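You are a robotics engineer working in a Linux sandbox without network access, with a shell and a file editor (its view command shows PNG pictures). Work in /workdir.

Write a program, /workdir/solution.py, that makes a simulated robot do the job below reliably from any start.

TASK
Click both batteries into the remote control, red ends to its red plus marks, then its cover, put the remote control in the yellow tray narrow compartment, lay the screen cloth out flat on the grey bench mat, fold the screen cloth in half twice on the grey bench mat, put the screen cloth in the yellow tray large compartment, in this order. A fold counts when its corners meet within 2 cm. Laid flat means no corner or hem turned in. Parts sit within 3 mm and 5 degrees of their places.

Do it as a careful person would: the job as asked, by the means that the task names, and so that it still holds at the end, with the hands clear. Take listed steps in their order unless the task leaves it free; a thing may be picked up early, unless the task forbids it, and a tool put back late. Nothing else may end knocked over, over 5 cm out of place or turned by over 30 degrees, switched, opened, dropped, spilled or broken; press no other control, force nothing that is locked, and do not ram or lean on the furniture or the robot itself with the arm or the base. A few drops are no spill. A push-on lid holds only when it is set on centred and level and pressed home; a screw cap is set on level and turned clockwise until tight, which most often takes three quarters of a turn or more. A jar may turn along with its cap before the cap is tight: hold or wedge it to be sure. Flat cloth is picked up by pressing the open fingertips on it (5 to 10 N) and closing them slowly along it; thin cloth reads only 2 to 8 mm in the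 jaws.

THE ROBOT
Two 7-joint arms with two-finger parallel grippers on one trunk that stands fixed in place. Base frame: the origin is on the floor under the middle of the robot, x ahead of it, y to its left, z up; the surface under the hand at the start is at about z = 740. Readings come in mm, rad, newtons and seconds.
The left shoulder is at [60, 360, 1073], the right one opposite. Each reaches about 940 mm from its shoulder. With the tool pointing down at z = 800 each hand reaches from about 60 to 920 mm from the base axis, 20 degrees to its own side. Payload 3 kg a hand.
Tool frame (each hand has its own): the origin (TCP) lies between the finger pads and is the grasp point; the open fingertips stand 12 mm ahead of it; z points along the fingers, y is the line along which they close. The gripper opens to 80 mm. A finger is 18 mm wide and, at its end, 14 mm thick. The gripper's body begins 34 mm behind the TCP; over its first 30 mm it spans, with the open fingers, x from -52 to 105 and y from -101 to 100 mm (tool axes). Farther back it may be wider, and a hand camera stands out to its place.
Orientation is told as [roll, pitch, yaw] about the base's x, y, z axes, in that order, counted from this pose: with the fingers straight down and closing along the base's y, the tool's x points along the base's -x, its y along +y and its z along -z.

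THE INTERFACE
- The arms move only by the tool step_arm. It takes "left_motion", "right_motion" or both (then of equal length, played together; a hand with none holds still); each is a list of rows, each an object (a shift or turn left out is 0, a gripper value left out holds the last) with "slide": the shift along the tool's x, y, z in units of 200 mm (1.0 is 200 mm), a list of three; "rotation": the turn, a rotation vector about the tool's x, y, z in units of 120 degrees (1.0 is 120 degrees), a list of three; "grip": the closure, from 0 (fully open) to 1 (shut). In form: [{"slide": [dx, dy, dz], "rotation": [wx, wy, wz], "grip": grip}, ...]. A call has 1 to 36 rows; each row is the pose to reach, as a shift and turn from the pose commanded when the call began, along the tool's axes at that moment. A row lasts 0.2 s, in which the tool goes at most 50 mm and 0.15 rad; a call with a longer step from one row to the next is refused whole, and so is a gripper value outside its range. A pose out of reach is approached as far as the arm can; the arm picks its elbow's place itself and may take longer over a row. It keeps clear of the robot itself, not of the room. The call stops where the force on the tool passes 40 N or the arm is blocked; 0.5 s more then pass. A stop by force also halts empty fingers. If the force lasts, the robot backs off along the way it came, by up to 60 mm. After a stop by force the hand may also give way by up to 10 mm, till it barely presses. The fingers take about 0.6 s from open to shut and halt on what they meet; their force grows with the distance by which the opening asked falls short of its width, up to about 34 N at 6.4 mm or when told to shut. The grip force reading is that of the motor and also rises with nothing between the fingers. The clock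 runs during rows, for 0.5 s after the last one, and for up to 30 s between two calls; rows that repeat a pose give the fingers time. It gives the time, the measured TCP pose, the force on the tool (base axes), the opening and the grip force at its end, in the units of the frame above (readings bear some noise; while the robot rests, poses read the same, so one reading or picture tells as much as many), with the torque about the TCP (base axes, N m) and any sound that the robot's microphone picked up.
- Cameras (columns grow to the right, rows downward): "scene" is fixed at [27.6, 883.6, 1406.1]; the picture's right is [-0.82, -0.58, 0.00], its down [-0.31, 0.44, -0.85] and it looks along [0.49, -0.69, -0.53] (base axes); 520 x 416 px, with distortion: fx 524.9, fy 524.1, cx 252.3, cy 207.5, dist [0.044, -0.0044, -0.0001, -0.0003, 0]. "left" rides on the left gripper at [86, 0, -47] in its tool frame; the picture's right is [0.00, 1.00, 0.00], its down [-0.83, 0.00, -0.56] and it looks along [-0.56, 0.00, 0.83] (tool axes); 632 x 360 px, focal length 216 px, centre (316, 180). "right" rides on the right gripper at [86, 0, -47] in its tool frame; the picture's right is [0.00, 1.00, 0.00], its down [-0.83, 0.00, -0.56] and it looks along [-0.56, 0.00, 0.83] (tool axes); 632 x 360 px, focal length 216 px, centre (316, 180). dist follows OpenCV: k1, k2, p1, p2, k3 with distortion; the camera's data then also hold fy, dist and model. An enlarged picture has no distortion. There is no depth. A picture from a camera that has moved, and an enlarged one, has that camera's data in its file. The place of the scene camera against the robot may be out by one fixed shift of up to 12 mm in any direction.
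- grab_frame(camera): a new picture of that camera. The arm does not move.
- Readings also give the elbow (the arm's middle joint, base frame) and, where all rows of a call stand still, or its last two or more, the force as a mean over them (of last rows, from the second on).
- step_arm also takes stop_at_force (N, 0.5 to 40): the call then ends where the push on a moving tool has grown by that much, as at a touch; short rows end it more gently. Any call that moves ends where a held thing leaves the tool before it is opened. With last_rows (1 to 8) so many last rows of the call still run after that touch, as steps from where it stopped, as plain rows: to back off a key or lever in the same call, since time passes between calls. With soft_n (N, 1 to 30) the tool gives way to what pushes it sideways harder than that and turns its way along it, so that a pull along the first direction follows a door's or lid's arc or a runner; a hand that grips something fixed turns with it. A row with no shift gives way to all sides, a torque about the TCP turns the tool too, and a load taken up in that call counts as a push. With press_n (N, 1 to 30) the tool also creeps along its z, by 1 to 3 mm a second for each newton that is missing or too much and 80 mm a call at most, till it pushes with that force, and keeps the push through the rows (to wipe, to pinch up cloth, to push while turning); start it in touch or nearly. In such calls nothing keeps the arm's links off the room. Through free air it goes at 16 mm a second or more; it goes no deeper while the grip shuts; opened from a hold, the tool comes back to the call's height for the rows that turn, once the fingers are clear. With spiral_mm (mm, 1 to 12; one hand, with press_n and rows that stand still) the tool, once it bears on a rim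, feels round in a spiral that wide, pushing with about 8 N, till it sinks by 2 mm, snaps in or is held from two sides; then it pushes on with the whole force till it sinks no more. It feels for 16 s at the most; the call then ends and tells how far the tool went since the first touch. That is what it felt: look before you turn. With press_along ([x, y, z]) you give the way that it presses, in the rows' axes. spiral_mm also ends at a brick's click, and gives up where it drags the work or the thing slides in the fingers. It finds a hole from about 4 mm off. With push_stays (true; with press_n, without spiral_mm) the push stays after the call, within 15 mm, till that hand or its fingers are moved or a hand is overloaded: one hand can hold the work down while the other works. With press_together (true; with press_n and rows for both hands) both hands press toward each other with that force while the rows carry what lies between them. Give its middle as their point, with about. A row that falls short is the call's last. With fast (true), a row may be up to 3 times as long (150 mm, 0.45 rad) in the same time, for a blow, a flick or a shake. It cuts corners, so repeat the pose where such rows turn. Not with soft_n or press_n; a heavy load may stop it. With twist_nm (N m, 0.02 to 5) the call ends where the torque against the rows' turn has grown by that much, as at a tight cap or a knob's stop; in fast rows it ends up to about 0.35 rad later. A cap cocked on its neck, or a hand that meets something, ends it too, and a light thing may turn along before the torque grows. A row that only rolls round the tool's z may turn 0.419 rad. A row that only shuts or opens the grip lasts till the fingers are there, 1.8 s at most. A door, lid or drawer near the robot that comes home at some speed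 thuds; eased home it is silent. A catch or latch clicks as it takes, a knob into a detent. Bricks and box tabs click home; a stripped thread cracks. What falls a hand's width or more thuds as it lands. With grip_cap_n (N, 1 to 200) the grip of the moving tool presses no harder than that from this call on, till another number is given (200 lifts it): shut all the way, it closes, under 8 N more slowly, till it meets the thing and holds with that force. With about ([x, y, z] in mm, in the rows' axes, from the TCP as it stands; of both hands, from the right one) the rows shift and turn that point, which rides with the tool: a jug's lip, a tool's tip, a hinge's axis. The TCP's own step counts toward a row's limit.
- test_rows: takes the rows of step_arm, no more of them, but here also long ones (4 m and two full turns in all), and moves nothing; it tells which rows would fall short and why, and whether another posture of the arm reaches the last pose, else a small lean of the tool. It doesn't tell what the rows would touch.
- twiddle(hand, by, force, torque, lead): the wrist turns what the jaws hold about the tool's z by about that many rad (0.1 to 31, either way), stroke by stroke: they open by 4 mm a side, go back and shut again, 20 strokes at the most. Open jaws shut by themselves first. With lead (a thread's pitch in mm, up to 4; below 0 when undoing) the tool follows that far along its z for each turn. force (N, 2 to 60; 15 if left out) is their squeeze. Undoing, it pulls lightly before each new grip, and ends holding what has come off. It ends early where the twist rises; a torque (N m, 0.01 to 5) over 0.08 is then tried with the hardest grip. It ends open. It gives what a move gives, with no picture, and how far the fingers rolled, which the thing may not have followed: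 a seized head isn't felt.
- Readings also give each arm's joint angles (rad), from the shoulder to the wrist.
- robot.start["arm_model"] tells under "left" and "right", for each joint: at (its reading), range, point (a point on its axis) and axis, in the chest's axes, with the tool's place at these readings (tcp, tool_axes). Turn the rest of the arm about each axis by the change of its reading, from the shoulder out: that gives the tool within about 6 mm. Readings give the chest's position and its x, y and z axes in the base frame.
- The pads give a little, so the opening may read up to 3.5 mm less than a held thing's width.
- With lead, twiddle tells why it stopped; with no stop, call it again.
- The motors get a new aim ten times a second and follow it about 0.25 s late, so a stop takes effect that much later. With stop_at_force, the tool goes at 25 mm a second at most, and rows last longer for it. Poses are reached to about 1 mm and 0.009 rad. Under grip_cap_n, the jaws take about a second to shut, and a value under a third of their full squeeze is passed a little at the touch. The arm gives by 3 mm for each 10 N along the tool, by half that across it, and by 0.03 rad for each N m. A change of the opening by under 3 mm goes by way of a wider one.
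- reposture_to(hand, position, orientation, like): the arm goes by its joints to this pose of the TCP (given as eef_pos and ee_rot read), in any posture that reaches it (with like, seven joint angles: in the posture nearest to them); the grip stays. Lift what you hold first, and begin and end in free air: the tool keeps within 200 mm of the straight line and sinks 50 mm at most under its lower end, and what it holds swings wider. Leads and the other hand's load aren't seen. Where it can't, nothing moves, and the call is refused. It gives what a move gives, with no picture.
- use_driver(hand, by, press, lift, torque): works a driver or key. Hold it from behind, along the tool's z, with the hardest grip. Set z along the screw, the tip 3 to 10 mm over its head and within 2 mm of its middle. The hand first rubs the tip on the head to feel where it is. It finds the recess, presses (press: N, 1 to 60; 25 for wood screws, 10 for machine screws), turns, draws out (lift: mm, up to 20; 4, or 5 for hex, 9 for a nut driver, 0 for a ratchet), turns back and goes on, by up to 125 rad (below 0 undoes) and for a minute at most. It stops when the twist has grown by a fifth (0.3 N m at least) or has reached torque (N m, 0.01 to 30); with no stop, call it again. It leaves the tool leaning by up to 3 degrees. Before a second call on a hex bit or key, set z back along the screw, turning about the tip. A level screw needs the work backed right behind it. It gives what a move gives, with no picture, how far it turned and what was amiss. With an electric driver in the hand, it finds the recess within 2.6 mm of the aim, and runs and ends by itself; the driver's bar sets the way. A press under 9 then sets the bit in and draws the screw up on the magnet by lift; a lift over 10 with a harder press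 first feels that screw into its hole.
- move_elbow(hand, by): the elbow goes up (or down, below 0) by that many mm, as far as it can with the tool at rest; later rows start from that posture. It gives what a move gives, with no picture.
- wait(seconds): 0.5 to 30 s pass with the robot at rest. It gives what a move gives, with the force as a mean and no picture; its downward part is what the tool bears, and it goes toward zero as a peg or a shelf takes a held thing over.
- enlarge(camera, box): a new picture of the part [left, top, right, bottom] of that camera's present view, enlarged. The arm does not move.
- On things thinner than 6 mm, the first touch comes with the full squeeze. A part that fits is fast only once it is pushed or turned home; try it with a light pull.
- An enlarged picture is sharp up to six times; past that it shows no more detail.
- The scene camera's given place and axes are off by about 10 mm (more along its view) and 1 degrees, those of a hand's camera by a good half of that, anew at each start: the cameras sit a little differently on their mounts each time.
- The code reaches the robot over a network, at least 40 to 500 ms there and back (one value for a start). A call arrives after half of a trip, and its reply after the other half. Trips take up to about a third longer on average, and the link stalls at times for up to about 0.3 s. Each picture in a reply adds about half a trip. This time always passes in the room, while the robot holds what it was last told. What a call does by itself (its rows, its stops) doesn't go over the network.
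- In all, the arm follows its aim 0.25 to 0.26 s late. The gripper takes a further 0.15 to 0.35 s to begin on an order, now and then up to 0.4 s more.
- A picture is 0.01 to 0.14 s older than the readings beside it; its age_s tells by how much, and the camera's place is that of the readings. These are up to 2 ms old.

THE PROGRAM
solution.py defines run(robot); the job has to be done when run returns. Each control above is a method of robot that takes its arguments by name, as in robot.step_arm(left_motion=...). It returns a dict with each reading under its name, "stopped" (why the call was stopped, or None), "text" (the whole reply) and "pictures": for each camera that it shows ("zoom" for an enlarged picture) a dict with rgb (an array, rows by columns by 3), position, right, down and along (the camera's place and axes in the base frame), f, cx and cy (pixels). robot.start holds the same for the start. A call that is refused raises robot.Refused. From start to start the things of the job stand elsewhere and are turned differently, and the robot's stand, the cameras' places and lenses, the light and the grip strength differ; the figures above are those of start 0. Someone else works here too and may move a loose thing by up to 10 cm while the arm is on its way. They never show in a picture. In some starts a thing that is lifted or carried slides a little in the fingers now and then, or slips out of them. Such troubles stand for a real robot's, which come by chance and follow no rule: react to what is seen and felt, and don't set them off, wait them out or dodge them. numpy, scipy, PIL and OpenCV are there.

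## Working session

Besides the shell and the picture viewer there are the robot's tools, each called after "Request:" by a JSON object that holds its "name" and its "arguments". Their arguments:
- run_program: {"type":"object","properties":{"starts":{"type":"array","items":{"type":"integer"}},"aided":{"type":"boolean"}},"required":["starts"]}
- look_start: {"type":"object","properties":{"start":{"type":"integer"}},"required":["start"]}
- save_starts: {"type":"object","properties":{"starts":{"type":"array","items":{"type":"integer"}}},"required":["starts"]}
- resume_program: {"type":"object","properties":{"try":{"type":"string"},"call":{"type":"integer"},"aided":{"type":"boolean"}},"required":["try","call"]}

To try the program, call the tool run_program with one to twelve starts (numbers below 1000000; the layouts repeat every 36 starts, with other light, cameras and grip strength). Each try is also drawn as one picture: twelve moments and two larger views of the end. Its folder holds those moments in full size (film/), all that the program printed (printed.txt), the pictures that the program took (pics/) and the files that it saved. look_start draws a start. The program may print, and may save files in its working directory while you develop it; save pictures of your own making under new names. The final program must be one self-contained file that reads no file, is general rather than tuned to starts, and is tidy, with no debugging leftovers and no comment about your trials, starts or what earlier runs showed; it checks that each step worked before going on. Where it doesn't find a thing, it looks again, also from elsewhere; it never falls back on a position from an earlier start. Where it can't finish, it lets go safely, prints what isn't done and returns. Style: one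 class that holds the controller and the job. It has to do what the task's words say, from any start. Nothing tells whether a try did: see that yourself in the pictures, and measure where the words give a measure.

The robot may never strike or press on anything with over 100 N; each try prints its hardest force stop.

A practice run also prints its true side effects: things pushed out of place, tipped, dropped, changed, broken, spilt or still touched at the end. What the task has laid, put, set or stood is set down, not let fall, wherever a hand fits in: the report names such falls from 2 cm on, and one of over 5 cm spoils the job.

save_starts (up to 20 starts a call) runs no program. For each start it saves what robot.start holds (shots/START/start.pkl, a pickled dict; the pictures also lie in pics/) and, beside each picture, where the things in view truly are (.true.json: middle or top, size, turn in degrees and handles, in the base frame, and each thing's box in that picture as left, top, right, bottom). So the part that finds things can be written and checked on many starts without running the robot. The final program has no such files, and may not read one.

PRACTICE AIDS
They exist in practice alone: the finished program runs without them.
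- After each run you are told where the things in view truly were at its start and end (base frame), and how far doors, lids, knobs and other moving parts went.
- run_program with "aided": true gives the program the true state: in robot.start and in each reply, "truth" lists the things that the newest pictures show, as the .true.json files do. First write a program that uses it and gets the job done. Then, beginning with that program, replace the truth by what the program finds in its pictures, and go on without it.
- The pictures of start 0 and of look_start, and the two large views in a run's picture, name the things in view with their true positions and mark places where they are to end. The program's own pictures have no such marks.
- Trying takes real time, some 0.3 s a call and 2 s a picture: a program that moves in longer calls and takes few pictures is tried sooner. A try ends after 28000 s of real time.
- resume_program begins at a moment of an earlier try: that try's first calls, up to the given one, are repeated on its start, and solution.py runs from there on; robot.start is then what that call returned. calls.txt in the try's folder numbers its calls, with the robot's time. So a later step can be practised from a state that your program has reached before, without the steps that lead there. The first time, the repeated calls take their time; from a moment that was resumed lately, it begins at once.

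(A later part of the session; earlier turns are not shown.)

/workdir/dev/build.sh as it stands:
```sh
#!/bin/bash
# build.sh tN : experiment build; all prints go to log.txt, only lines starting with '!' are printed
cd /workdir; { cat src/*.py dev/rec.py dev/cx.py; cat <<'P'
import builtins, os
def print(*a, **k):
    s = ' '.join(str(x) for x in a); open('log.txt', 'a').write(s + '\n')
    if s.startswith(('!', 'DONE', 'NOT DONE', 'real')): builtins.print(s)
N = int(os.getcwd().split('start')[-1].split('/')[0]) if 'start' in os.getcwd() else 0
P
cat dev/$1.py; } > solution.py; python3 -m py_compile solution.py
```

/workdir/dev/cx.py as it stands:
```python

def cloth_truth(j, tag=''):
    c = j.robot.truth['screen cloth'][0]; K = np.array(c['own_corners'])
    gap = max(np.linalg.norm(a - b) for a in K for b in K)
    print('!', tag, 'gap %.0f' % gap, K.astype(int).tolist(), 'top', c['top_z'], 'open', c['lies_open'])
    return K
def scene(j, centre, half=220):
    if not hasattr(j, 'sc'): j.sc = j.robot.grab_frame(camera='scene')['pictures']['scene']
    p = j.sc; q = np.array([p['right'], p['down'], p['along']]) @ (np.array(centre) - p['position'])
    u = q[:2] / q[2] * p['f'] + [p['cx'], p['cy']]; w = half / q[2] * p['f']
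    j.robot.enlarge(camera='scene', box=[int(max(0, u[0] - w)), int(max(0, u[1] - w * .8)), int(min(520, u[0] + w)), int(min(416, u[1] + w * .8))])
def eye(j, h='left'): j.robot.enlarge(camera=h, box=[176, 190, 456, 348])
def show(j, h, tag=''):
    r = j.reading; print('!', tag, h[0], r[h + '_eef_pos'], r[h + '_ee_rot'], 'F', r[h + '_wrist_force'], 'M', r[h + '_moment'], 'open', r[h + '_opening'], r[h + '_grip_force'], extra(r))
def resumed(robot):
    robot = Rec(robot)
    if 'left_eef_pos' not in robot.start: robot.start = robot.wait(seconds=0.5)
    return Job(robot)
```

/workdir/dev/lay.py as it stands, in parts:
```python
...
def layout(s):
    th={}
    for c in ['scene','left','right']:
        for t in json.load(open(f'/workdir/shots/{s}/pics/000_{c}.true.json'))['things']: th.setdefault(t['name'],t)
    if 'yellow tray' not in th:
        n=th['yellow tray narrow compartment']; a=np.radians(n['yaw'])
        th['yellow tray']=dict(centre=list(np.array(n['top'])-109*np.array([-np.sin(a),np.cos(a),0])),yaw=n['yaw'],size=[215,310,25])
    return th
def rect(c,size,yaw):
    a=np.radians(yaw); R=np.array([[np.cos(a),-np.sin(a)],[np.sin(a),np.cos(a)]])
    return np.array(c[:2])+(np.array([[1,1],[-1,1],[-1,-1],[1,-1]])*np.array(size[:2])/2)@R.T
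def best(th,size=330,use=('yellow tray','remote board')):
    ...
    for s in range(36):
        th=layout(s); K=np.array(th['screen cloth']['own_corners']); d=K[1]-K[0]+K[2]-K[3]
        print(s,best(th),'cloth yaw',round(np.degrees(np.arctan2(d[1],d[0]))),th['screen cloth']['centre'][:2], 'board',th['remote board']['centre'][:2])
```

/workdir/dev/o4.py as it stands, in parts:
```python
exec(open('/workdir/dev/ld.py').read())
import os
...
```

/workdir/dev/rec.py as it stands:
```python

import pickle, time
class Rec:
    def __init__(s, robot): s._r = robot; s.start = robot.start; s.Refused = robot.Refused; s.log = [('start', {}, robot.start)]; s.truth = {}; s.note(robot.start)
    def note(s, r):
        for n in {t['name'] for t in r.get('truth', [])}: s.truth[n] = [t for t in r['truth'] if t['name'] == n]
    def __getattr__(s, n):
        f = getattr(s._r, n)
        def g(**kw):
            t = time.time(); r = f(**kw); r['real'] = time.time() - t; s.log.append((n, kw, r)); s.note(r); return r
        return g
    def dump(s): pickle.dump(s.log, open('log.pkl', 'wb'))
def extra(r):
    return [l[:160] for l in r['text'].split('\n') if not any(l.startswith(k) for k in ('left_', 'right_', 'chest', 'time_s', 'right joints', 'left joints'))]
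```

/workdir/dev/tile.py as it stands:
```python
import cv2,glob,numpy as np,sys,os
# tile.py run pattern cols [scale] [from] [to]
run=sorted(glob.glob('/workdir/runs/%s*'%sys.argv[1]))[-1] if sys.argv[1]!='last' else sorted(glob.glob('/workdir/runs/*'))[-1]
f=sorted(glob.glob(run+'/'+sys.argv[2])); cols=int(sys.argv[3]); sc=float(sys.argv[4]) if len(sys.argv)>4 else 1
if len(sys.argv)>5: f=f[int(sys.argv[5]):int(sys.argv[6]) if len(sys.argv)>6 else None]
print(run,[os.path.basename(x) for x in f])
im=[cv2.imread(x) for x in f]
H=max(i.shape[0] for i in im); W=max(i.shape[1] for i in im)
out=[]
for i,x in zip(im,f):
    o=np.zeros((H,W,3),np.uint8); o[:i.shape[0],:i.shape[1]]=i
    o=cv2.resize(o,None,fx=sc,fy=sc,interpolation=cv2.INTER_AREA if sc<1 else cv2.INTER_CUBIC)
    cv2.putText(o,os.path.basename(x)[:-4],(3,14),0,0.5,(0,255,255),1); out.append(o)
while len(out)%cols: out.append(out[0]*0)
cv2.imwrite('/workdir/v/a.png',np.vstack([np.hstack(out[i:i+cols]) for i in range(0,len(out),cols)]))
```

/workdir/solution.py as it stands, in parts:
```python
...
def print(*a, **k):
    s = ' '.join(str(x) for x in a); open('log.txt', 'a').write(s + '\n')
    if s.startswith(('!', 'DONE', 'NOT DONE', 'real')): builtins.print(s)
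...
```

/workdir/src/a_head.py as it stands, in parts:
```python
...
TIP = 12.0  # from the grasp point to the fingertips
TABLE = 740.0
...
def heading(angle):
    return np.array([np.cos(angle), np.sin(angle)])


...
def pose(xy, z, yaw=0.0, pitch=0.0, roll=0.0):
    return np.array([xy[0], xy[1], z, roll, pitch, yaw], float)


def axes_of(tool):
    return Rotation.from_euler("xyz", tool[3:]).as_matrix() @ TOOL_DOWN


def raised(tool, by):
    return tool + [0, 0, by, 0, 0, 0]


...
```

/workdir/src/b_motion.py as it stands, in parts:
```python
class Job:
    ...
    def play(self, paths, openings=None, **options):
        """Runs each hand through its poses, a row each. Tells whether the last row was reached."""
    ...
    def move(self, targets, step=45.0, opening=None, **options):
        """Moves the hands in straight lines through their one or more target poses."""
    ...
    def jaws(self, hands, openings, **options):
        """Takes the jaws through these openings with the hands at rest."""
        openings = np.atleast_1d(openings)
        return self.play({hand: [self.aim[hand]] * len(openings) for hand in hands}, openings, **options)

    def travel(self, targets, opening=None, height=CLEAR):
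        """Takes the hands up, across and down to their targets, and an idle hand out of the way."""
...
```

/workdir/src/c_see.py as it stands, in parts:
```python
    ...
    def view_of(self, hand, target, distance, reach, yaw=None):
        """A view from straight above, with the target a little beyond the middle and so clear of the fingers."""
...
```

View /workdir/v/a.png

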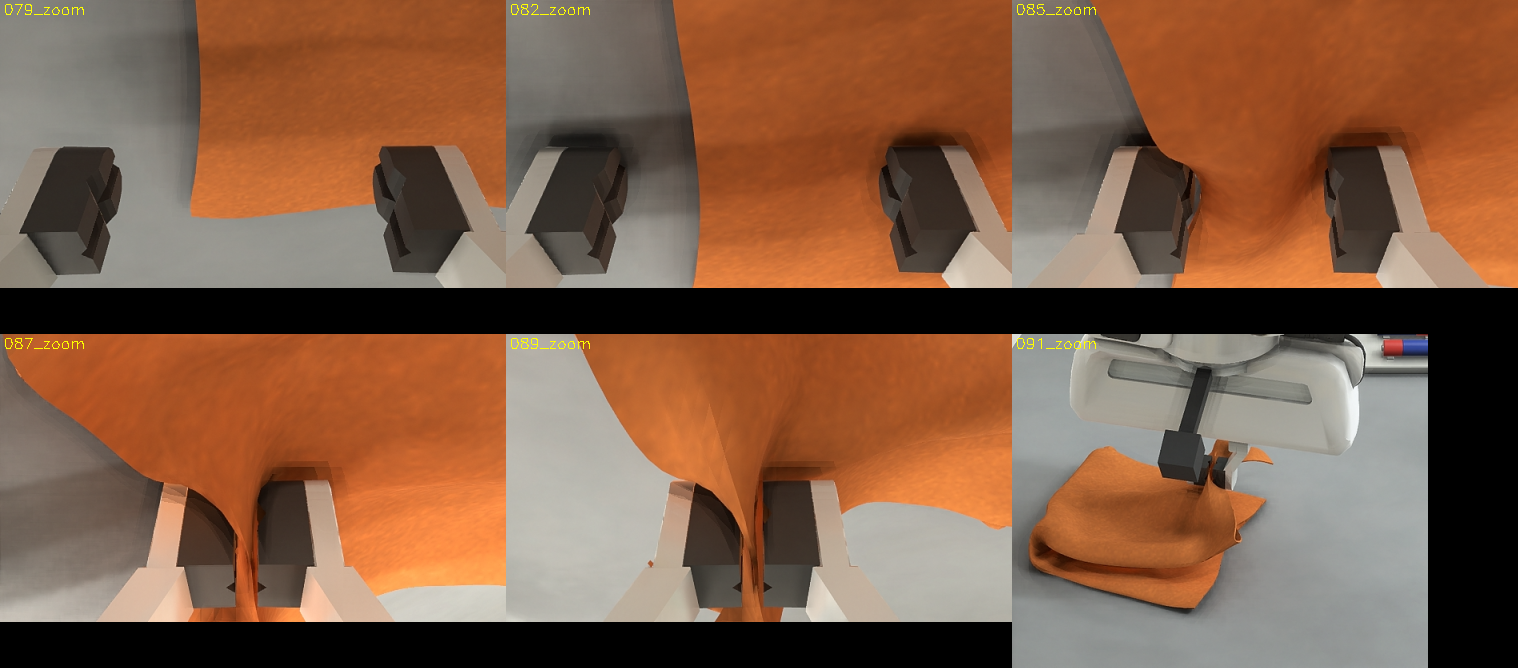

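```bash
cd /workdir; cat >> dev/cx.py <<'E'
def variant(tag):
    for k in range(99):
        try: os.mkdir(f'/workdir/var/{tag}_{k}'); return k
        except FileExistsError: pass
E
mkdir -p var; cat > dev/s1.py <<'E'
def scoop_pose(inner, yaw, side, W, h):
    roll = side * np.arcsin(h / (max(W, 30) + 14)); t = pose(inner, 0, yaw, 0, roll); A = axes_of(t)
    t[:2] -= (A @ [0, side * W / 2, TIP])[:2]
    t[2] = TABLE + 0.2 - (A @ [0, -side * (W / 2 + 14), TIP])[2]
    return t
def run(robot):
    j = resumed(robot); h = 'left'; yaw = -np.pi / 2; side = 1
    W, hh, F = [(64, 3.0, 8), (64, 0.0, 10), (64, 1.5, 16)][variant('s1b')]
    print('!', W, hh, F)
    inner = np.array([434 + W, 60.0])
    t = scoop_pose(inner, yaw, side, W, hh)
    j.travel({h: raised(t, 30)}, opening=W)
    j.move({h: raised(t, 5)}, step=10); j.jaws([h], [W] * 4, press_n=F); show(j, h, 'touch'); print('!', t.round(2)); eye(j)
    Ws = np.linspace(W, 8, 9)[1:]
    for part in (Ws[:3], Ws[3:6]):
        dz = j.aim[h][2] - t[2]
        j.play({h: [raised(scoop_pose(inner, yaw, side, w, hh), dz) for w in part]}, part, press_n=F); show(j, h, 'half'); eye(j); t = scoop_pose(inner, yaw, side, part[-1], hh)
    dz = j.aim[h][2] - t[2]
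    j.play({h: [raised(scoop_pose(inner, yaw, side, w, hh), dz) for w in list(Ws[6:]) + [8, 8]]}, list(Ws[6:]) + [0, 0], press_n=F); show(j, h, 'shut'); eye(j); cloth_truth(j, 'shut')
    top = j.aim[h].copy(); top[3] = 0
    j.move({h: raised(top, 60)}, step=15); show(j, h, 'up'); eye(j); scene(j, (480, 70, 780), 150); cloth_truth(j, 'up')
E
dev/build.sh s1
```

```text
(no output)
```

Request:
{"name": "resume_program", "arguments": {"try": "025_start35", "call": 59, "aided": true}}

```text
start 35: the program ran to its end; ended at 109 s after 16 calls; force stops 0; side effects: screen cloth is still touched; picture: runs/036_start35/film.png
truly, at the start (base frame, mm): remote control middle [456.0, -308.0, 761.0], turned -165.0 degrees; battery middle [381.0, -260.0, 755.0], turned -165.0 degrees; battery middle [372.0, -225.0, 755.0], turned 15.0 degrees; battery cover middle [483.0, -216.0, 757.0], turned -171.0 degrees; yellow tray narrow compartment top [591.0, 453.0, 744.0], turned -87.0 degrees; screen cloth middle [539.0, 72.0, 753.0], its own corners [[446.0, -55.0, 741.0], [652.0, -11.0, 741.0], [627.0, 186.0, 744.0], [413.0, 145.0, 742.0]], 43% lying open; grey bench mat top [480.0, 111.0, 740.0], turned 0.0 degrees; yellow tray large compartment top [438.0, 446.0, 744.0], turned -87.0 degrees; remote board middle [445.0, -267.0, 745.0], turned 105.0 degrees; red loom middle [570.0, -436.0, 743.0]; red plug middle [547.0, -518.0, 745.0], turned -85.0 degrees; yellow loom middle [670.0, -436.0, 743.0]; red plug middle [593.0, -518.0, 745.0], turned -95.0 degrees; yellow plug middle [647.0, -518.0, 745.0], turned -76.0 degrees; yellow plug middle [693.0, -518.0, 745.0], turned -109.0 degrees
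truly, at the end (base frame, mm): remote control middle [456.0, -308.0, 761.0], turned -165.0 degrees; battery middle [381.0, -260.0, 755.0], turned -165.0 degrees; battery middle [372.0, -225.0, 755.0], turned 15.0 degrees; battery cover middle [483.0, -216.0, 757.0], turned -171.0 degrees; yellow tray narrow compartment top [591.0, 453.0, 744.0], turned -87.0 degrees; screen cloth middle [520.0, 76.0, 771.0], its own corners [[478.0, -1.0, 816.0], [459.0, 9.0, 741.0], [487.0, 18.0, 800.0], [478.0, 13.0, 809.0]], 21% lying open; grey bench mat top [480.0, 111.0, 740.0], turned 0.0 degrees; yellow tray large compartment top [438.0, 446.0, 744.0], turned -87.0 degrees; red loom middle [570.0, -436.0, 743.0]; red plug middle [547.0, -518.0, 745.0], turned -85.0 degrees; remote board middle [445.0, -267.0, 745.0], turned 105.0 degrees; red plug middle [593.0, -518.0, 745.0], turned -95.0 degrees; yellow plug middle [647.0, -518.0, 745.0], turned -76.0 degrees; yellow loom middle [670.0, -436.0, 743.0]; yellow plug middle [693.0, -518.0, 745.0], turned -109.0 degrees; yellow tray middle [482.0, 448.0, 752.0], turned -87.0 degrees
! 64 3.0 8
! touch l [464.8, 59.3, 754.1] [0.04, 0.0, -1.567] F [-2.4, 1.6, 8.9] M [0.07, -0.1, 0.0] open 64.0 0.0 []
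! [ 4.6556e+02  6.0000e+01  7.5396e+02  4.0000e-02  0.0000e+00 -1.5700e+00]
! half l [474.9, 59.5, 754.4] [0.049, 0.0, -1.578] F [-3.4, -0.5, 6.0] M [-0.01, -0.09, -0.01] open 42.8 0.0 []
! half l [486.8, 60.2, 755.1] [0.072, 0.001, -1.568] F [-1.2, 0.3, 6.2] M [0.03, -0.03, -0.01] open 21.1 3.8 []
! shut l [493.2, 59.7, 755.4] [0.072, -0.002, -1.573] F [-1.5, -0.6, 7.2] M [0.05, 0.0, 0.0] open 6.8 33.6 []
! shut gap 26 [[477, -1, 759], [473, 24, 754], [484, 20, 745], [478, 12, 751]] top 772.0 open 0.22
! up l [493.6, 60.2, 812.5] [-0.009, 0.003, -1.572] F [-0.3, 0.8, -1.0] M [0.0, -0.02, 0.01] open 5.9 30.4 []
! up gap 78 [[477, -1, 816], [459, 9, 741], [487, 18, 800], [478, 13, 809]] top 829.0 open 0.21
```

Request:
{"name": "resume_program", "arguments": {"try": "025_start35", "call": 59, "aided": true}}

```text
start 35: the program ran to its end; ended at 113 s after 16 calls; force stops 0; side effects: screen cloth is still touched; picture: runs/037_start35/film.png
truly, at the start (base frame, mm): remote control middle [456.0, -308.0, 761.0], turned -165.0 degrees; battery middle [381.0, -260.0, 755.0], turned -165.0 degrees; battery middle [372.0, -225.0, 755.0], turned 15.0 degrees; battery cover middle [483.0, -216.0, 757.0], turned -171.0 degrees; yellow tray narrow compartment top [591.0, 453.0, 744.0], turned -87.0 degrees; screen cloth middle [539.0, 72.0, 753.0], its own corners [[446.0, -55.0, 741.0], [652.0, -11.0, 741.0], [627.0, 186.0, 744.0], [413.0, 145.0, 742.0]], 43% lying open; grey bench mat top [480.0, 111.0, 740.0], turned 0.0 degrees; yellow tray large compartment top [438.0, 446.0, 744.0], turned -87.0 degrees; remote board middle [445.0, -267.0, 745.0], turned 105.0 degrees; red loom middle [570.0, -436.0, 743.0]; red plug middle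 [547.0, -518.0, 745.0], turned -85.0 degrees; yellow loom middle [670.0, -436.0, 743.0]; red plug middle [593.0, -518.0, 745.0], turned -95.0 degrees; yellow plug middle [647.0, -518.0, 745.0], turned -76.0 degrees; yellow plug middle [693.0, -518.0, 745.0], turned -109.0 degrees
truly, at the end (base frame, mm): remote control middle [456.0, -308.0, 761.0], turned -165.0 degrees; battery middle [381.0, -260.0, 755.0], turned -165.0 degrees; battery middle [372.0, -225.0, 755.0], turned 15.0 degrees; battery cover middle [483.0, -216.0, 757.0], turned -171.0 degrees; yellow tray narrow compartment top [591.0, 453.0, 744.0], turned -87.0 degrees; screen cloth middle [528.0, 77.0, 767.0], its own corners [[462.0, 3.0, 817.0], [451.0, 12.0, 741.0], [480.0, 23.0, 797.0], [470.0, 18.0, 805.0]], 23% lying open; grey bench mat top [480.0, 111.0, 740.0], turned 0.0 degrees; yellow tray large compartment top [438.0, 446.0, 744.0], turned -87.0 degrees; red loom middle [570.0, -436.0, 743.0]; red plug middle [547.0, -518.0, 745.0], turned -85.0 degrees; remote board middle [445.0, -267.0, 745.0], turned 105.0 degrees; red plug middle [593.0, -518.0, 745.0], turned -95.0 degrees; yellow plug middle [647.0, -518.0, 745.0], turned -76.0 degrees; yellow loom middle [670.0, -436.0, 743.0]; yellow plug middle [693.0, -518.0, 745.0], turned -109.0 degrees; yellow tray middle [482.0, 448.0, 752.0], turned -87.0 degrees
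! 64 0.0 10
! touch l [465.1, 59.5, 755.1] [0.007, 0.002, -1.566] F [-2.4, 1.4, 8.7] M [0.02, -0.33, 0.1] open 64.2 0.1 []
! [466.    60.   752.2    0.     0.    -1.57]
! half l [475.0, 58.9, 755.6] [-0.005, 0.0, -1.574] F [-4.4, 1.1, 10.6] M [0.03, -0.28, 0.01] open 42.7 0.1 []
! half l [487.7, 59.8, 755.7] [-0.002, -0.002, -1.572] F [-3.2, -1.3, 9.6] M [0.0, -0.1, -0.02] open 20.6 2.1 []
! shut l [494.1, 60.7, 755.2] [-0.002, 0.004, -1.573] F [-4.0, 0.1, 10.4] M [0.02, -0.01, -0.04] open 7.6 21.0 []
! shut gap 34 [[461, 3, 767], [450, 16, 741], [475, 26, 746], [467, 20, 752]] top 774.0 open 0.23
! up l [494.3, 60.6, 812.5] [-0.003, 0.004, -1.573] F [0.0, -0.2, 0.3] M [0.01, -0.04, 0.02] open 4.6 40.5 []
! up gap 77 [[462, 3, 817], [451, 12, 741], [480, 23, 797], [470, 18, 805]] top 828.0 open 0.23
```

```bash
ls /workdir/var
```

```text
s1b_0
s1b_1
```

```bash
cd /workdir; python3 dev/tile.py 036 'pics/*zoom.png' 3 0.8 0 6
```

```text
/workdir/runs/036_start35 ['082_zoom.png', '085_zoom.png', '087_zoom.png', '089_zoom.png', '092_zoom.png', '094_zoom.png']
```

View /workdir/v/a.png

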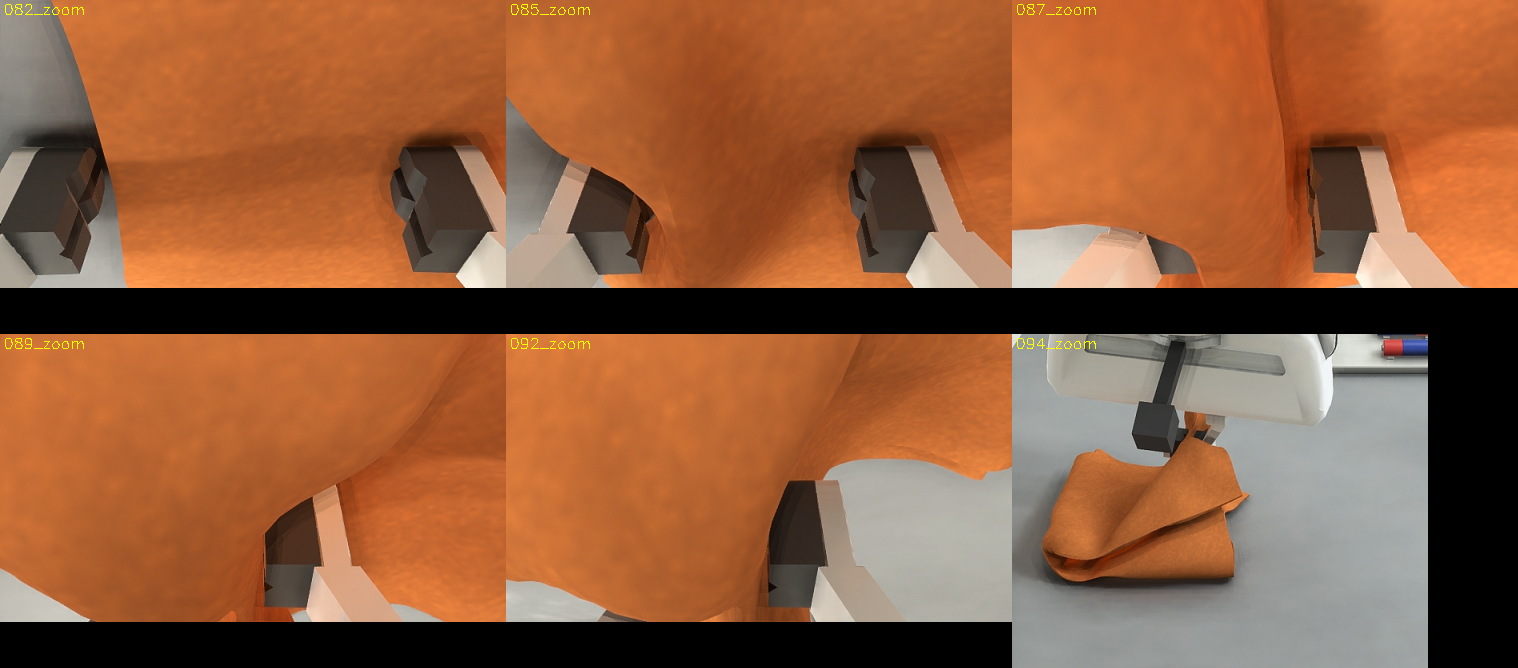

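```bash
cd /workdir
cat >> dev/cx.py <<'E'
def scoop_pose(inner, yaw, side, W, h):
    roll = side * np.arcsin(h / (max(W, 30) + 14)); t = pose(inner, 0, yaw, 0, roll); A = axes_of(t)
    t[:2] -= (A @ [0, side * W / 2, TIP])[:2]
    t[2] = TABLE + 0.2 - (A @ [0, -side * (W / 2 + 14), TIP])[2]
    return t
E
cat > dev/s2.py <<'E'
def run(robot):
    j = resumed(robot); h = 'left'; yaw = 0; side = -1
    W, hh, F = 60, 3.5, 8
    j.view_of(h, np.array([510, 80, 750.]), 250, 110, 0); cloth_truth(j, 'before')
    inner = np.array([505, 170.0 - W])
    t = scoop_pose(inner, yaw, side, W, hh)
    j.travel({h: raised(t, 30)}, opening=W)
    j.move({h: raised(t, 4)}, step=10); j.jaws([h], [W] * 4, press_n=F); show(j, h, 'touch'); eye(j)
    Ws = np.linspace(W, 8, 9)[1:]
    for part in (Ws[:4],):
        dz = j.aim[h][2] - t[2]
        j.play({h: [raised(scoop_pose(inner, yaw, side, w, hh), dz) for w in part]}, part, press_n=F); show(j, h, 'half'); eye(j); t = scoop_pose(inner, yaw, side, part[-1], hh)
    dz = j.aim[h][2] - t[2]
    j.play({h: [raised(scoop_pose(inner, yaw, side, w, hh), dz) for w in list(Ws[4:]) + [8, 8]]}, list(Ws[4:]) + [0, 0], press_n=F); show(j, h, 'shut'); eye(j); cloth_truth(j, 'shut')
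    top = j.aim[h].copy(); top[3] = 0
    j.move({h: raised(top, 70) + [0, 30, 0, 0, 0, 0]}, step=15); show(j, h, 'up'); scene(j, (500, 110, 780), 150); cloth_truth(j, 'up')
    T = np.array([438, 446]); a = np.radians(3); u = heading(a + np.pi / 2); f = lambda s, z: pose(T + u * s, z, yaw + a)
    j.move({h: [f(-170, 826), f(-40, 826)]}, step=20); scene(j, (440, 380, 780)); cloth_truth(j, 'rim')
    j.move({h: [f(10, 810), f(36, 763)]}, step=15); scene(j, (440, 446, 780)); cloth_truth(j, 'laid')
    j.play({h: [f(36 + (w - 8) / 2, 763) for w in (20, 32, 44, 44)]}, [20, 32, 44, 44]); j.move({h: raised(j.aim[h], 80)})
    j.view_of(h, np.r_[T, 750], 300, 130, 0); cloth_truth(j, 'end')
E
dev/build.sh s2
```

```text
(no output)
```

Request:
{"name": "resume_program", "arguments": {"try": "025_start35", "call": 59, "aided": true}}

```text
start 35: the program ran to its end; ended at 117 s after 22 calls; force stops 0; side effects: none; picture: runs/038_start35/film.png
truly, at the start (base frame, mm): remote control middle [456.0, -308.0, 761.0], turned -165.0 degrees; battery middle [381.0, -260.0, 755.0], turned -165.0 degrees; battery middle [372.0, -225.0, 755.0], turned 15.0 degrees; battery cover middle [483.0, -216.0, 757.0], turned -171.0 degrees; yellow tray narrow compartment top [591.0, 453.0, 744.0], turned -87.0 degrees; screen cloth middle [539.0, 72.0, 753.0], its own corners [[446.0, -55.0, 741.0], [652.0, -11.0, 741.0], [627.0, 186.0, 744.0], [413.0, 145.0, 742.0]], 43% lying open; grey bench mat top [480.0, 111.0, 740.0], turned 0.0 degrees; yellow tray large compartment top [438.0, 446.0, 744.0], turned -87.0 degrees; remote board middle [445.0, -267.0, 745.0], turned 105.0 degrees; red loom middle [570.0, -436.0, 743.0]; red plug middle [547.0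, -518.0, 745.0], turned -85.0 degrees; yellow loom middle [670.0, -436.0, 743.0]; red plug middle [593.0, -518.0, 745.0], turned -95.0 degrees; yellow plug middle [647.0, -518.0, 745.0], turned -76.0 degrees; yellow plug middle [693.0, -518.0, 745.0], turned -109.0 degrees
truly, at the end (base frame, mm): remote control middle [456.0, -308.0, 761.0], turned -165.0 degrees; battery middle [381.0, -260.0, 755.0], turned -165.0 degrees; battery middle [372.0, -225.0, 755.0], turned 15.0 degrees; battery cover middle [483.0, -216.0, 757.0], turned -171.0 degrees; yellow tray narrow compartment top [591.0, 453.0, 744.0], turned -87.0 degrees; screen cloth middle [450.0, 433.0, 752.0], its own corners [[360.0, 362.0, 749.0], [382.0, 354.0, 745.0], [375.0, 366.0, 746.0], [371.0, 358.0, 747.0]], 25% lying open; grey bench mat top [480.0, 111.0, 740.0], turned 0.0 degrees; yellow tray large compartment top [437.0, 446.0, 744.0], turned -87.0 degrees; yellow tray middle [482.0, 448.0, 752.0], turned -87.0 degrees; pilot bulb middle [550.0, 610.0, 765.0], turned -90.0 degrees; control knob middle [595.0, 610.0, 756.0], turned -40.0 degrees; red loom middle [570.0, -436.0, 743.0]; red plug middle [547.0, -518.0, 745.0], turned -85.0 degrees; fuse cap middle [647.0, 620.0, 761.0], turned -90.0 degrees; remote board middle [445.0, -267.0, 745.0], turned 105.0 degrees; control knob middle [597.0, 655.0, 756.0], turned -125.0 degrees
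! before gap 22 [[430, -5, 743], [440, 12, 741], [438, 15, 742], [433, 5, 741]] top 770.0 open 0.27
! touch l [503.9, 139.6, 754.3] [-0.044, 0.005, 0.004] F [-2.1, 0.7, 7.8] M [0.08, 0.03, 0.04] open 60.4 0.1 []
! half l [505.4, 128.4, 754.5] [-0.073, -0.007, 0.002] F [-1.0, 1.8, 6.5] M [0.11, 0.08, 0.0] open 33.8 0.1 []
! shut l [505.4, 115.7, 755.0] [-0.084, 0.004, -0.005] F [-0.2, 2.8, 7.9] M [0.0, 0.03, -0.06] open 7.4 25.1 []
! shut gap 16 [[430, -4, 744], [441, 5, 741], [440, 8, 742], [435, -2, 741]] top 777.0 open 0.23
! up l [503.1, 143.8, 821.8] [0.003, 0.007, -0.005] F [-0.3, -0.4, 0.3] M [0.0, 0.02, -0.01] open 4.1 9.7 []
! up gap 17 [[429, 56, 745], [445, 55, 741], [443, 62, 742], [438, 53, 742]] top 840.0 open 0.19
! rim gap 23 [[367, 304, 749], [388, 300, 741], [383, 308, 746], [379, 302, 743]] top 841.0 open 0.2
! laid gap 24 [[361, 363, 749], [383, 355, 745], [375, 367, 746], [371, 360, 747]] top 788.0 open 0.23
! end gap 24 [[360, 362, 749], [382, 354, 745], [375, 366, 746], [371, 358, 747]] top 780.0 open 0.25
```

```bash
cd /workdir; python3 dev/tile.py last 'pics/*zoom.png' 4 0.62
```

```text
/workdir/runs/038_start35 ['079_zoom.png', '083_zoom.png', '086_zoom.png', '088_zoom.png', '091_zoom.png', '093_zoom.png', '096_zoom.png', '100_zoom.png']
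```

View /workdir/v/a.png

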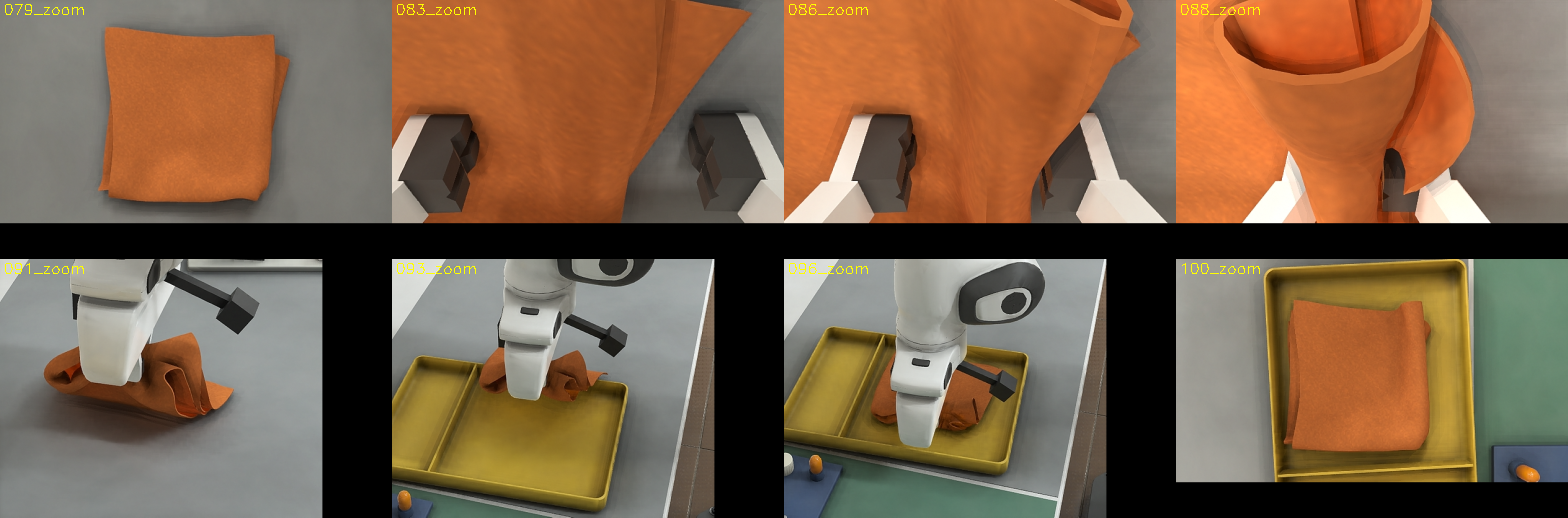

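```bash
cd /workdir
cat > dev/plan.py <<'E'
import sys; sys.path.insert(0,'/workdir/dev')
from lay import *
import cv2
ims=[]
for s in range(36):
    th=layout(s); im=np.full((150,330,3),255,np.uint8); P=lambda q:np.int32(np.c_[(750-np.array(q)[:,1])/4.2,(800-np.array(q)[:,0])/4.2])
    m=th['grey bench mat']; cv2.fillPoly(im,[P(rect(m['top'],m['size'],0))],(190,190,190))
    for n,t in th.items():
        if 'compartment' in n or 'mat' in n: continue
        col={'yellow tray':(0,200,230),'remote board':(230,230,230),'screen cloth':(0,120,255),'remote control':(0,0,0)}.get(n,(200,0,0))
        if 'own_corners' in t: q=t['own_corners']
        elif 'corners' in t: q=t['corners']
        elif 'size' in t and 'centre' in t: q=rect(t['centre'],t['size'],t.get('yaw',0))
        else: continue
        cv2.polylines(im,[P(q)],True,col if n!='remote board' else (0,120,0),1)
    b=best(th,324); cv2.polylines(im,[P(rect(b[1],[324,324],b[2]))],True,(0,0,255),1)
    cv2.putText(im,f'{s}: {b[0]}',(3,12),0,0.45,(0,0,0),1); ims.append(im)
cv2.imwrite('/workdir/v/a.png',np.vstack([np.hstack(ims[i:i+5]+[ims[0]*0]*(5-len(ims[i:i+5]))) for i in range(0,36,5)]))
E
python3 dev/plan.py
```

```text
(no output)
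```

View /workdir/v/a.png

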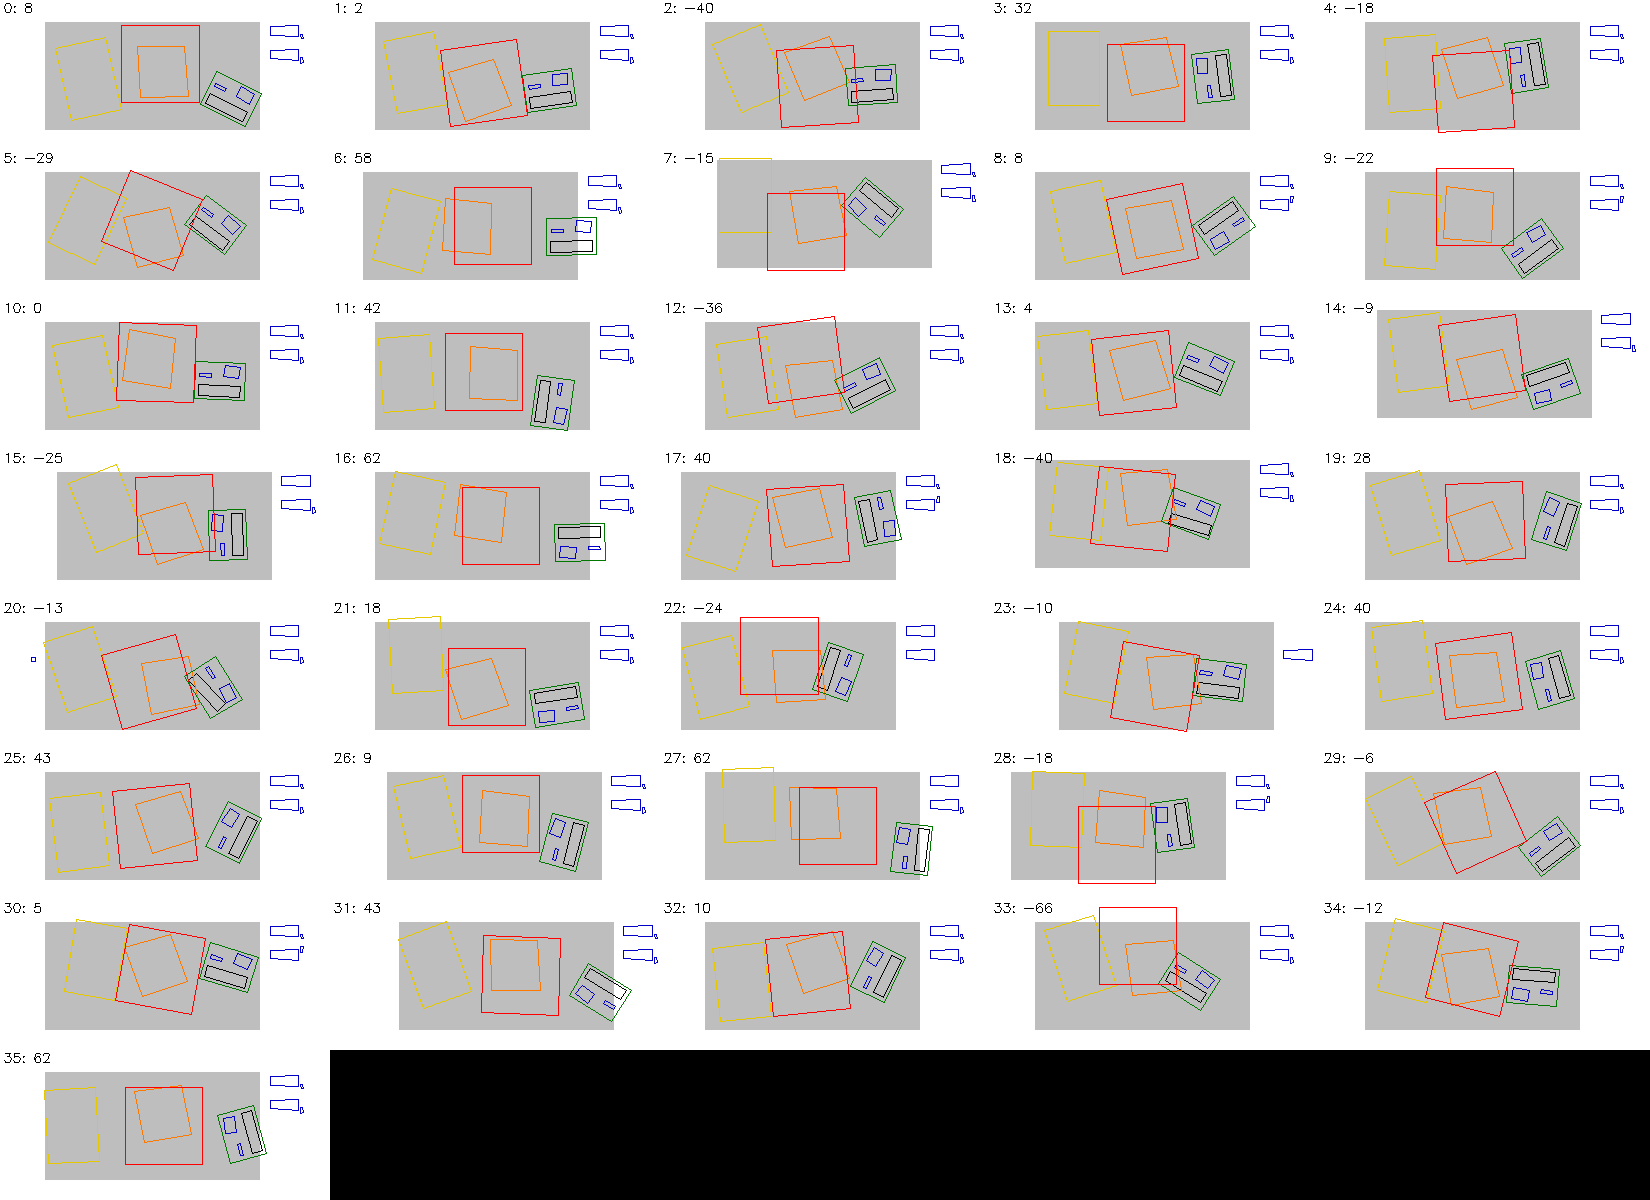

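```bash
cd /workdir; ls runs/034_start{0,4,14}/pics | head -60; python3 - <<'E'
import cv2,glob,numpy as np
ims=[]
for s in (0,4,6,14):
    f=sorted(glob.glob(f'/workdir/runs/034_start{s}/pics/*'+'.png'))
    z=[x for x in f if 'zoom' in x]; l=[x for x in f if 'left' in x]
    ims.append(np.hstack([cv2.resize(cv2.imread(l[1 if len(l)>1 else 0]),(632,360)),cv2.resize(cv2.imread(z[1]),(632,360))]))
cv2.imwrite('/workdir/v/a.png',np.vstack(ims))
E
```

```text
runs/034_start0/pics:
000_left.json
000_left.png
000_right.json
000_right.png
000_scene.json
000_scene.png
002_left.json
002_left.png
003_right.json
003_right.png
004_zoom.json
004_zoom.png
008_zoom.json
008_zoom.png
011_zoom.json
011_zoom.png
013_zoom.json
013_zoom.png
016_zoom.json
016_zoom.png
018_zoom.json
018_zoom.png
022_zoom.json
022_zoom.png
025_zoom.json
025_zoom.png
027_zoom.json
027_zoom.png
030_zoom.json
030_zoom.png
032_zoom.json
032_zoom.png
036_zoom.json
036_zoom.png
040_zoom.json
040_zoom.png
050_left.json
050_left.png
063_zoom.json
063_zoom.png
067_zoom.json
067_zoom.png
069_zoom.json
069_zoom.png
086_zoom.json
086_zoom.png
088_zoom.json
088_zoom.png
096_left.json
096_left.png
108_zoom.json
108_zoom.png
110_zoom.json
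110_zoom.png
114_zoom.json
114_zoom.png
116_zoom.json
116_zoom.png
118_zoom.json
```

View /workdir/v/a.png

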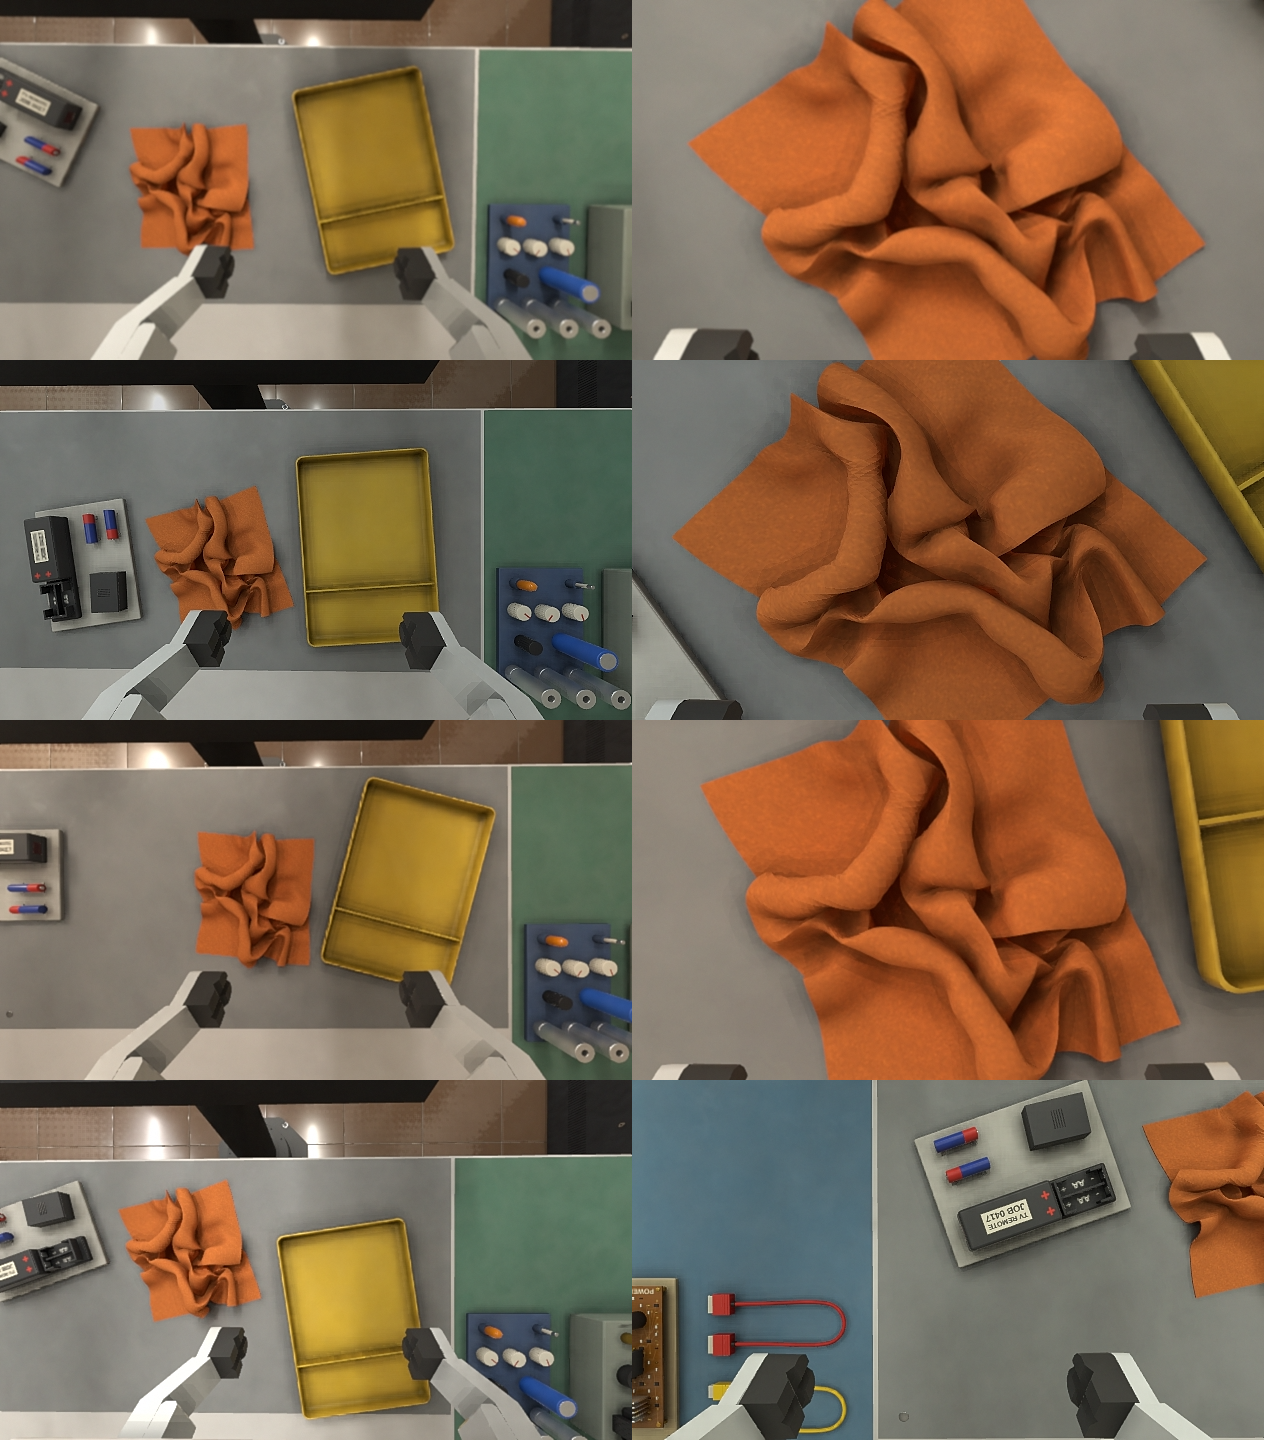

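```bash
cd /workdir; cat dev/e11.py | head -20; grep -l "yaw = dict(left=0" dev/e*.py; cat runs/023_start35/solution.py | tail -22; cat runs/023_start35/printed.txt | cut -c1-250
```

```text
def run(robot):
    robot = Rec(robot); c = Cl(robot)
    c.move(**{k: np.r_[c.cmd[k][:2], 850, c.cmd[k][3:]] for k in B})
    c.move(left=P([615, 250], 850, 0), right=P([353, -150], 850, 0))
    c.pinch2(dict(left=[615, 63], right=[353, 58]), dict(left=0, right=0))
    c.hang(B, [0, 1], -100)
    c.move(left=P([615, 300], 850, 0), right=P([353, -150], 850, 0))
    K = c.top()
    hem = K[:, 1].mean(); x = K[:, 0].mean()
    c.move(left=P([x, hem + 250], 850, -np.pi / 2), right=P([x, hem - 50], 850, np.pi / 2))
    c.pinch2(dict(left=[x, hem + 142], right=[x, hem + 20]), dict(left=-np.pi / 2, right=np.pi / 2), W=50)
    def see(z):
        c.robot.enlarge(camera='right', box=[56, 40, 576, 340]); c.scene(centre=(500, 60, z), half=220)
    c.hang(B, [1, 0], -85, see=see)
    c.move(left=P([x, hem + 250], 850, -np.pi / 2), right=P([x, hem - 50], 850, np.pi / 2))
    c.top()
    robot.dump()
        c.move(**f(start, 770 + L), step=30)
        if see: see(850)
        c.move(**f(start, 740 + L), step=30); c.move(**f(start + 60, 705 + L), step=20); c.move(**f(start + L + 15, 762), step=20)
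        if see: see(760)
        c.grip(hands, [.5, .5]); c.move(**f(start + L + 15, 850))
def run(robot):
    robot = Rec(robot); c = Cl(robot)
    c.move(**{k: np.r_[c.cmd[k][:2], 850, c.cmd[k][3:]] for k in B})
    c.move(left=P([615, 250], 850, 0), right=P([353, -150], 850, 0))
    c.pinch2(dict(left=[615, 63], right=[353, 58]), dict(left=0, right=0))
    c.hang(B, [0, 1], -100)
    c.move(left=P([615, 300], 850, 0), right=P([353, -150], 850, 0))
    K = c.top()
    hem = K[:, 1].mean(); x = K[:, 0].mean()
    c.move(left=P([x, hem + 250], 850, -np.pi / 2), right=P([x, hem - 50], 850, np.pi / 2))
    c.pinch2(dict(left=[x, hem + 142], right=[x, hem + 20]), dict(left=-np.pi / 2, right=np.pi / 2), W=50)
    def see(z):
        c.robot.enlarge(camera='right', box=[56, 40, 576, 340]); c.scene(centre=(500, 60, z), half=220)
    c.hang(B, [1, 0], -85, see=see)
    c.move(left=P([x, hem + 250], 850, -np.pi / 2), right=P([x, hem - 50], 850, np.pi / 2))
    c.top()
    robot.dump()
pinch l t 39.2 [615.3, 61.0, 753.8] [0.0, -0.005, 0.003] F [1.2, -0.6, 5.0] open 2.1 21.6 [] dt 32.6
pinch r t 39.2 [353.9, 59.3, 753.9] [0.0, 0.002, 0.003] F [-1.5, -1.5, 7.9] open 2.0 29.1 [] dt 32.6
{'centre': [488.0, 69.0, 742.0], 'corners': [[649.0, 152.0, 748.0], [334.0, 147.0, 754.0], [321.0, -9.0, 742.0], [647.0, -5.0, 741.0]], 'top_z': 754.0, 'own_corners': [[321.0, -9.0, 742.0], [644.0, -5.0, 743.0], [647.0, -5.0, 741.0], [326.0, 2.0, 741
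pinch l t 77.7 [486.1, 137.8, 754.4] [-0.002, -0.002, -1.571] F [-1.3, 1.8, 9.9] open 7.2 26.0 [] dt 46.7
pinch r t 77.7 [484.6, 15.5, 754.9] [0.0, 0.002, 1.571] F [-1.5, -0.8, 6.4] open 2.4 6.3 [] dt 46.7
  cloth {'centre': [485.0, 76.0, 770.0], 'top_z': 839.0, 'own_corners': [[376.0, -16.0, 741.0], [585.0, -3.0, 741.0], [604.0, 19.0, 741.0], [356.0, 13.0, 741.0]], 'lies_open': 0.38}
  cloth {'centre': [396.0, 98.0, 832.0], 'top_z': 930.0, 'own_corners': [[375.0, -11.0, 769.0], [401.0, 7.0, 769.0], [428.0, 155.0, 741.0], [345.0, 84.0, 741.0]], 'lies_open': 0.15}
  cloth {'centre': [490.0, 99.0, 751.0], 'top_z': 780.0, 'own_corners': [[429.0, -16.0, 741.0], [432.0, 2.0, 741.0], [430.0, 161.0, 741.0], [382.0, 87.0, 741.0]], 'lies_open': 0.33}
{'centre': [488.0, 99.0, 751.0], 'corners': [[558.0, 157.0, 743.0], [431.0, 202.0, 753.0], [428.0, -17.0, 741.0], [588.0, -2.0, 751.0]], 'top_z': 776.0, 'own_corners': [[428.0, -17.0, 741.0], [432.0, 2.0, 741.0], [430.0, 160.0, 741.0], [380.0, 87.0, 
```

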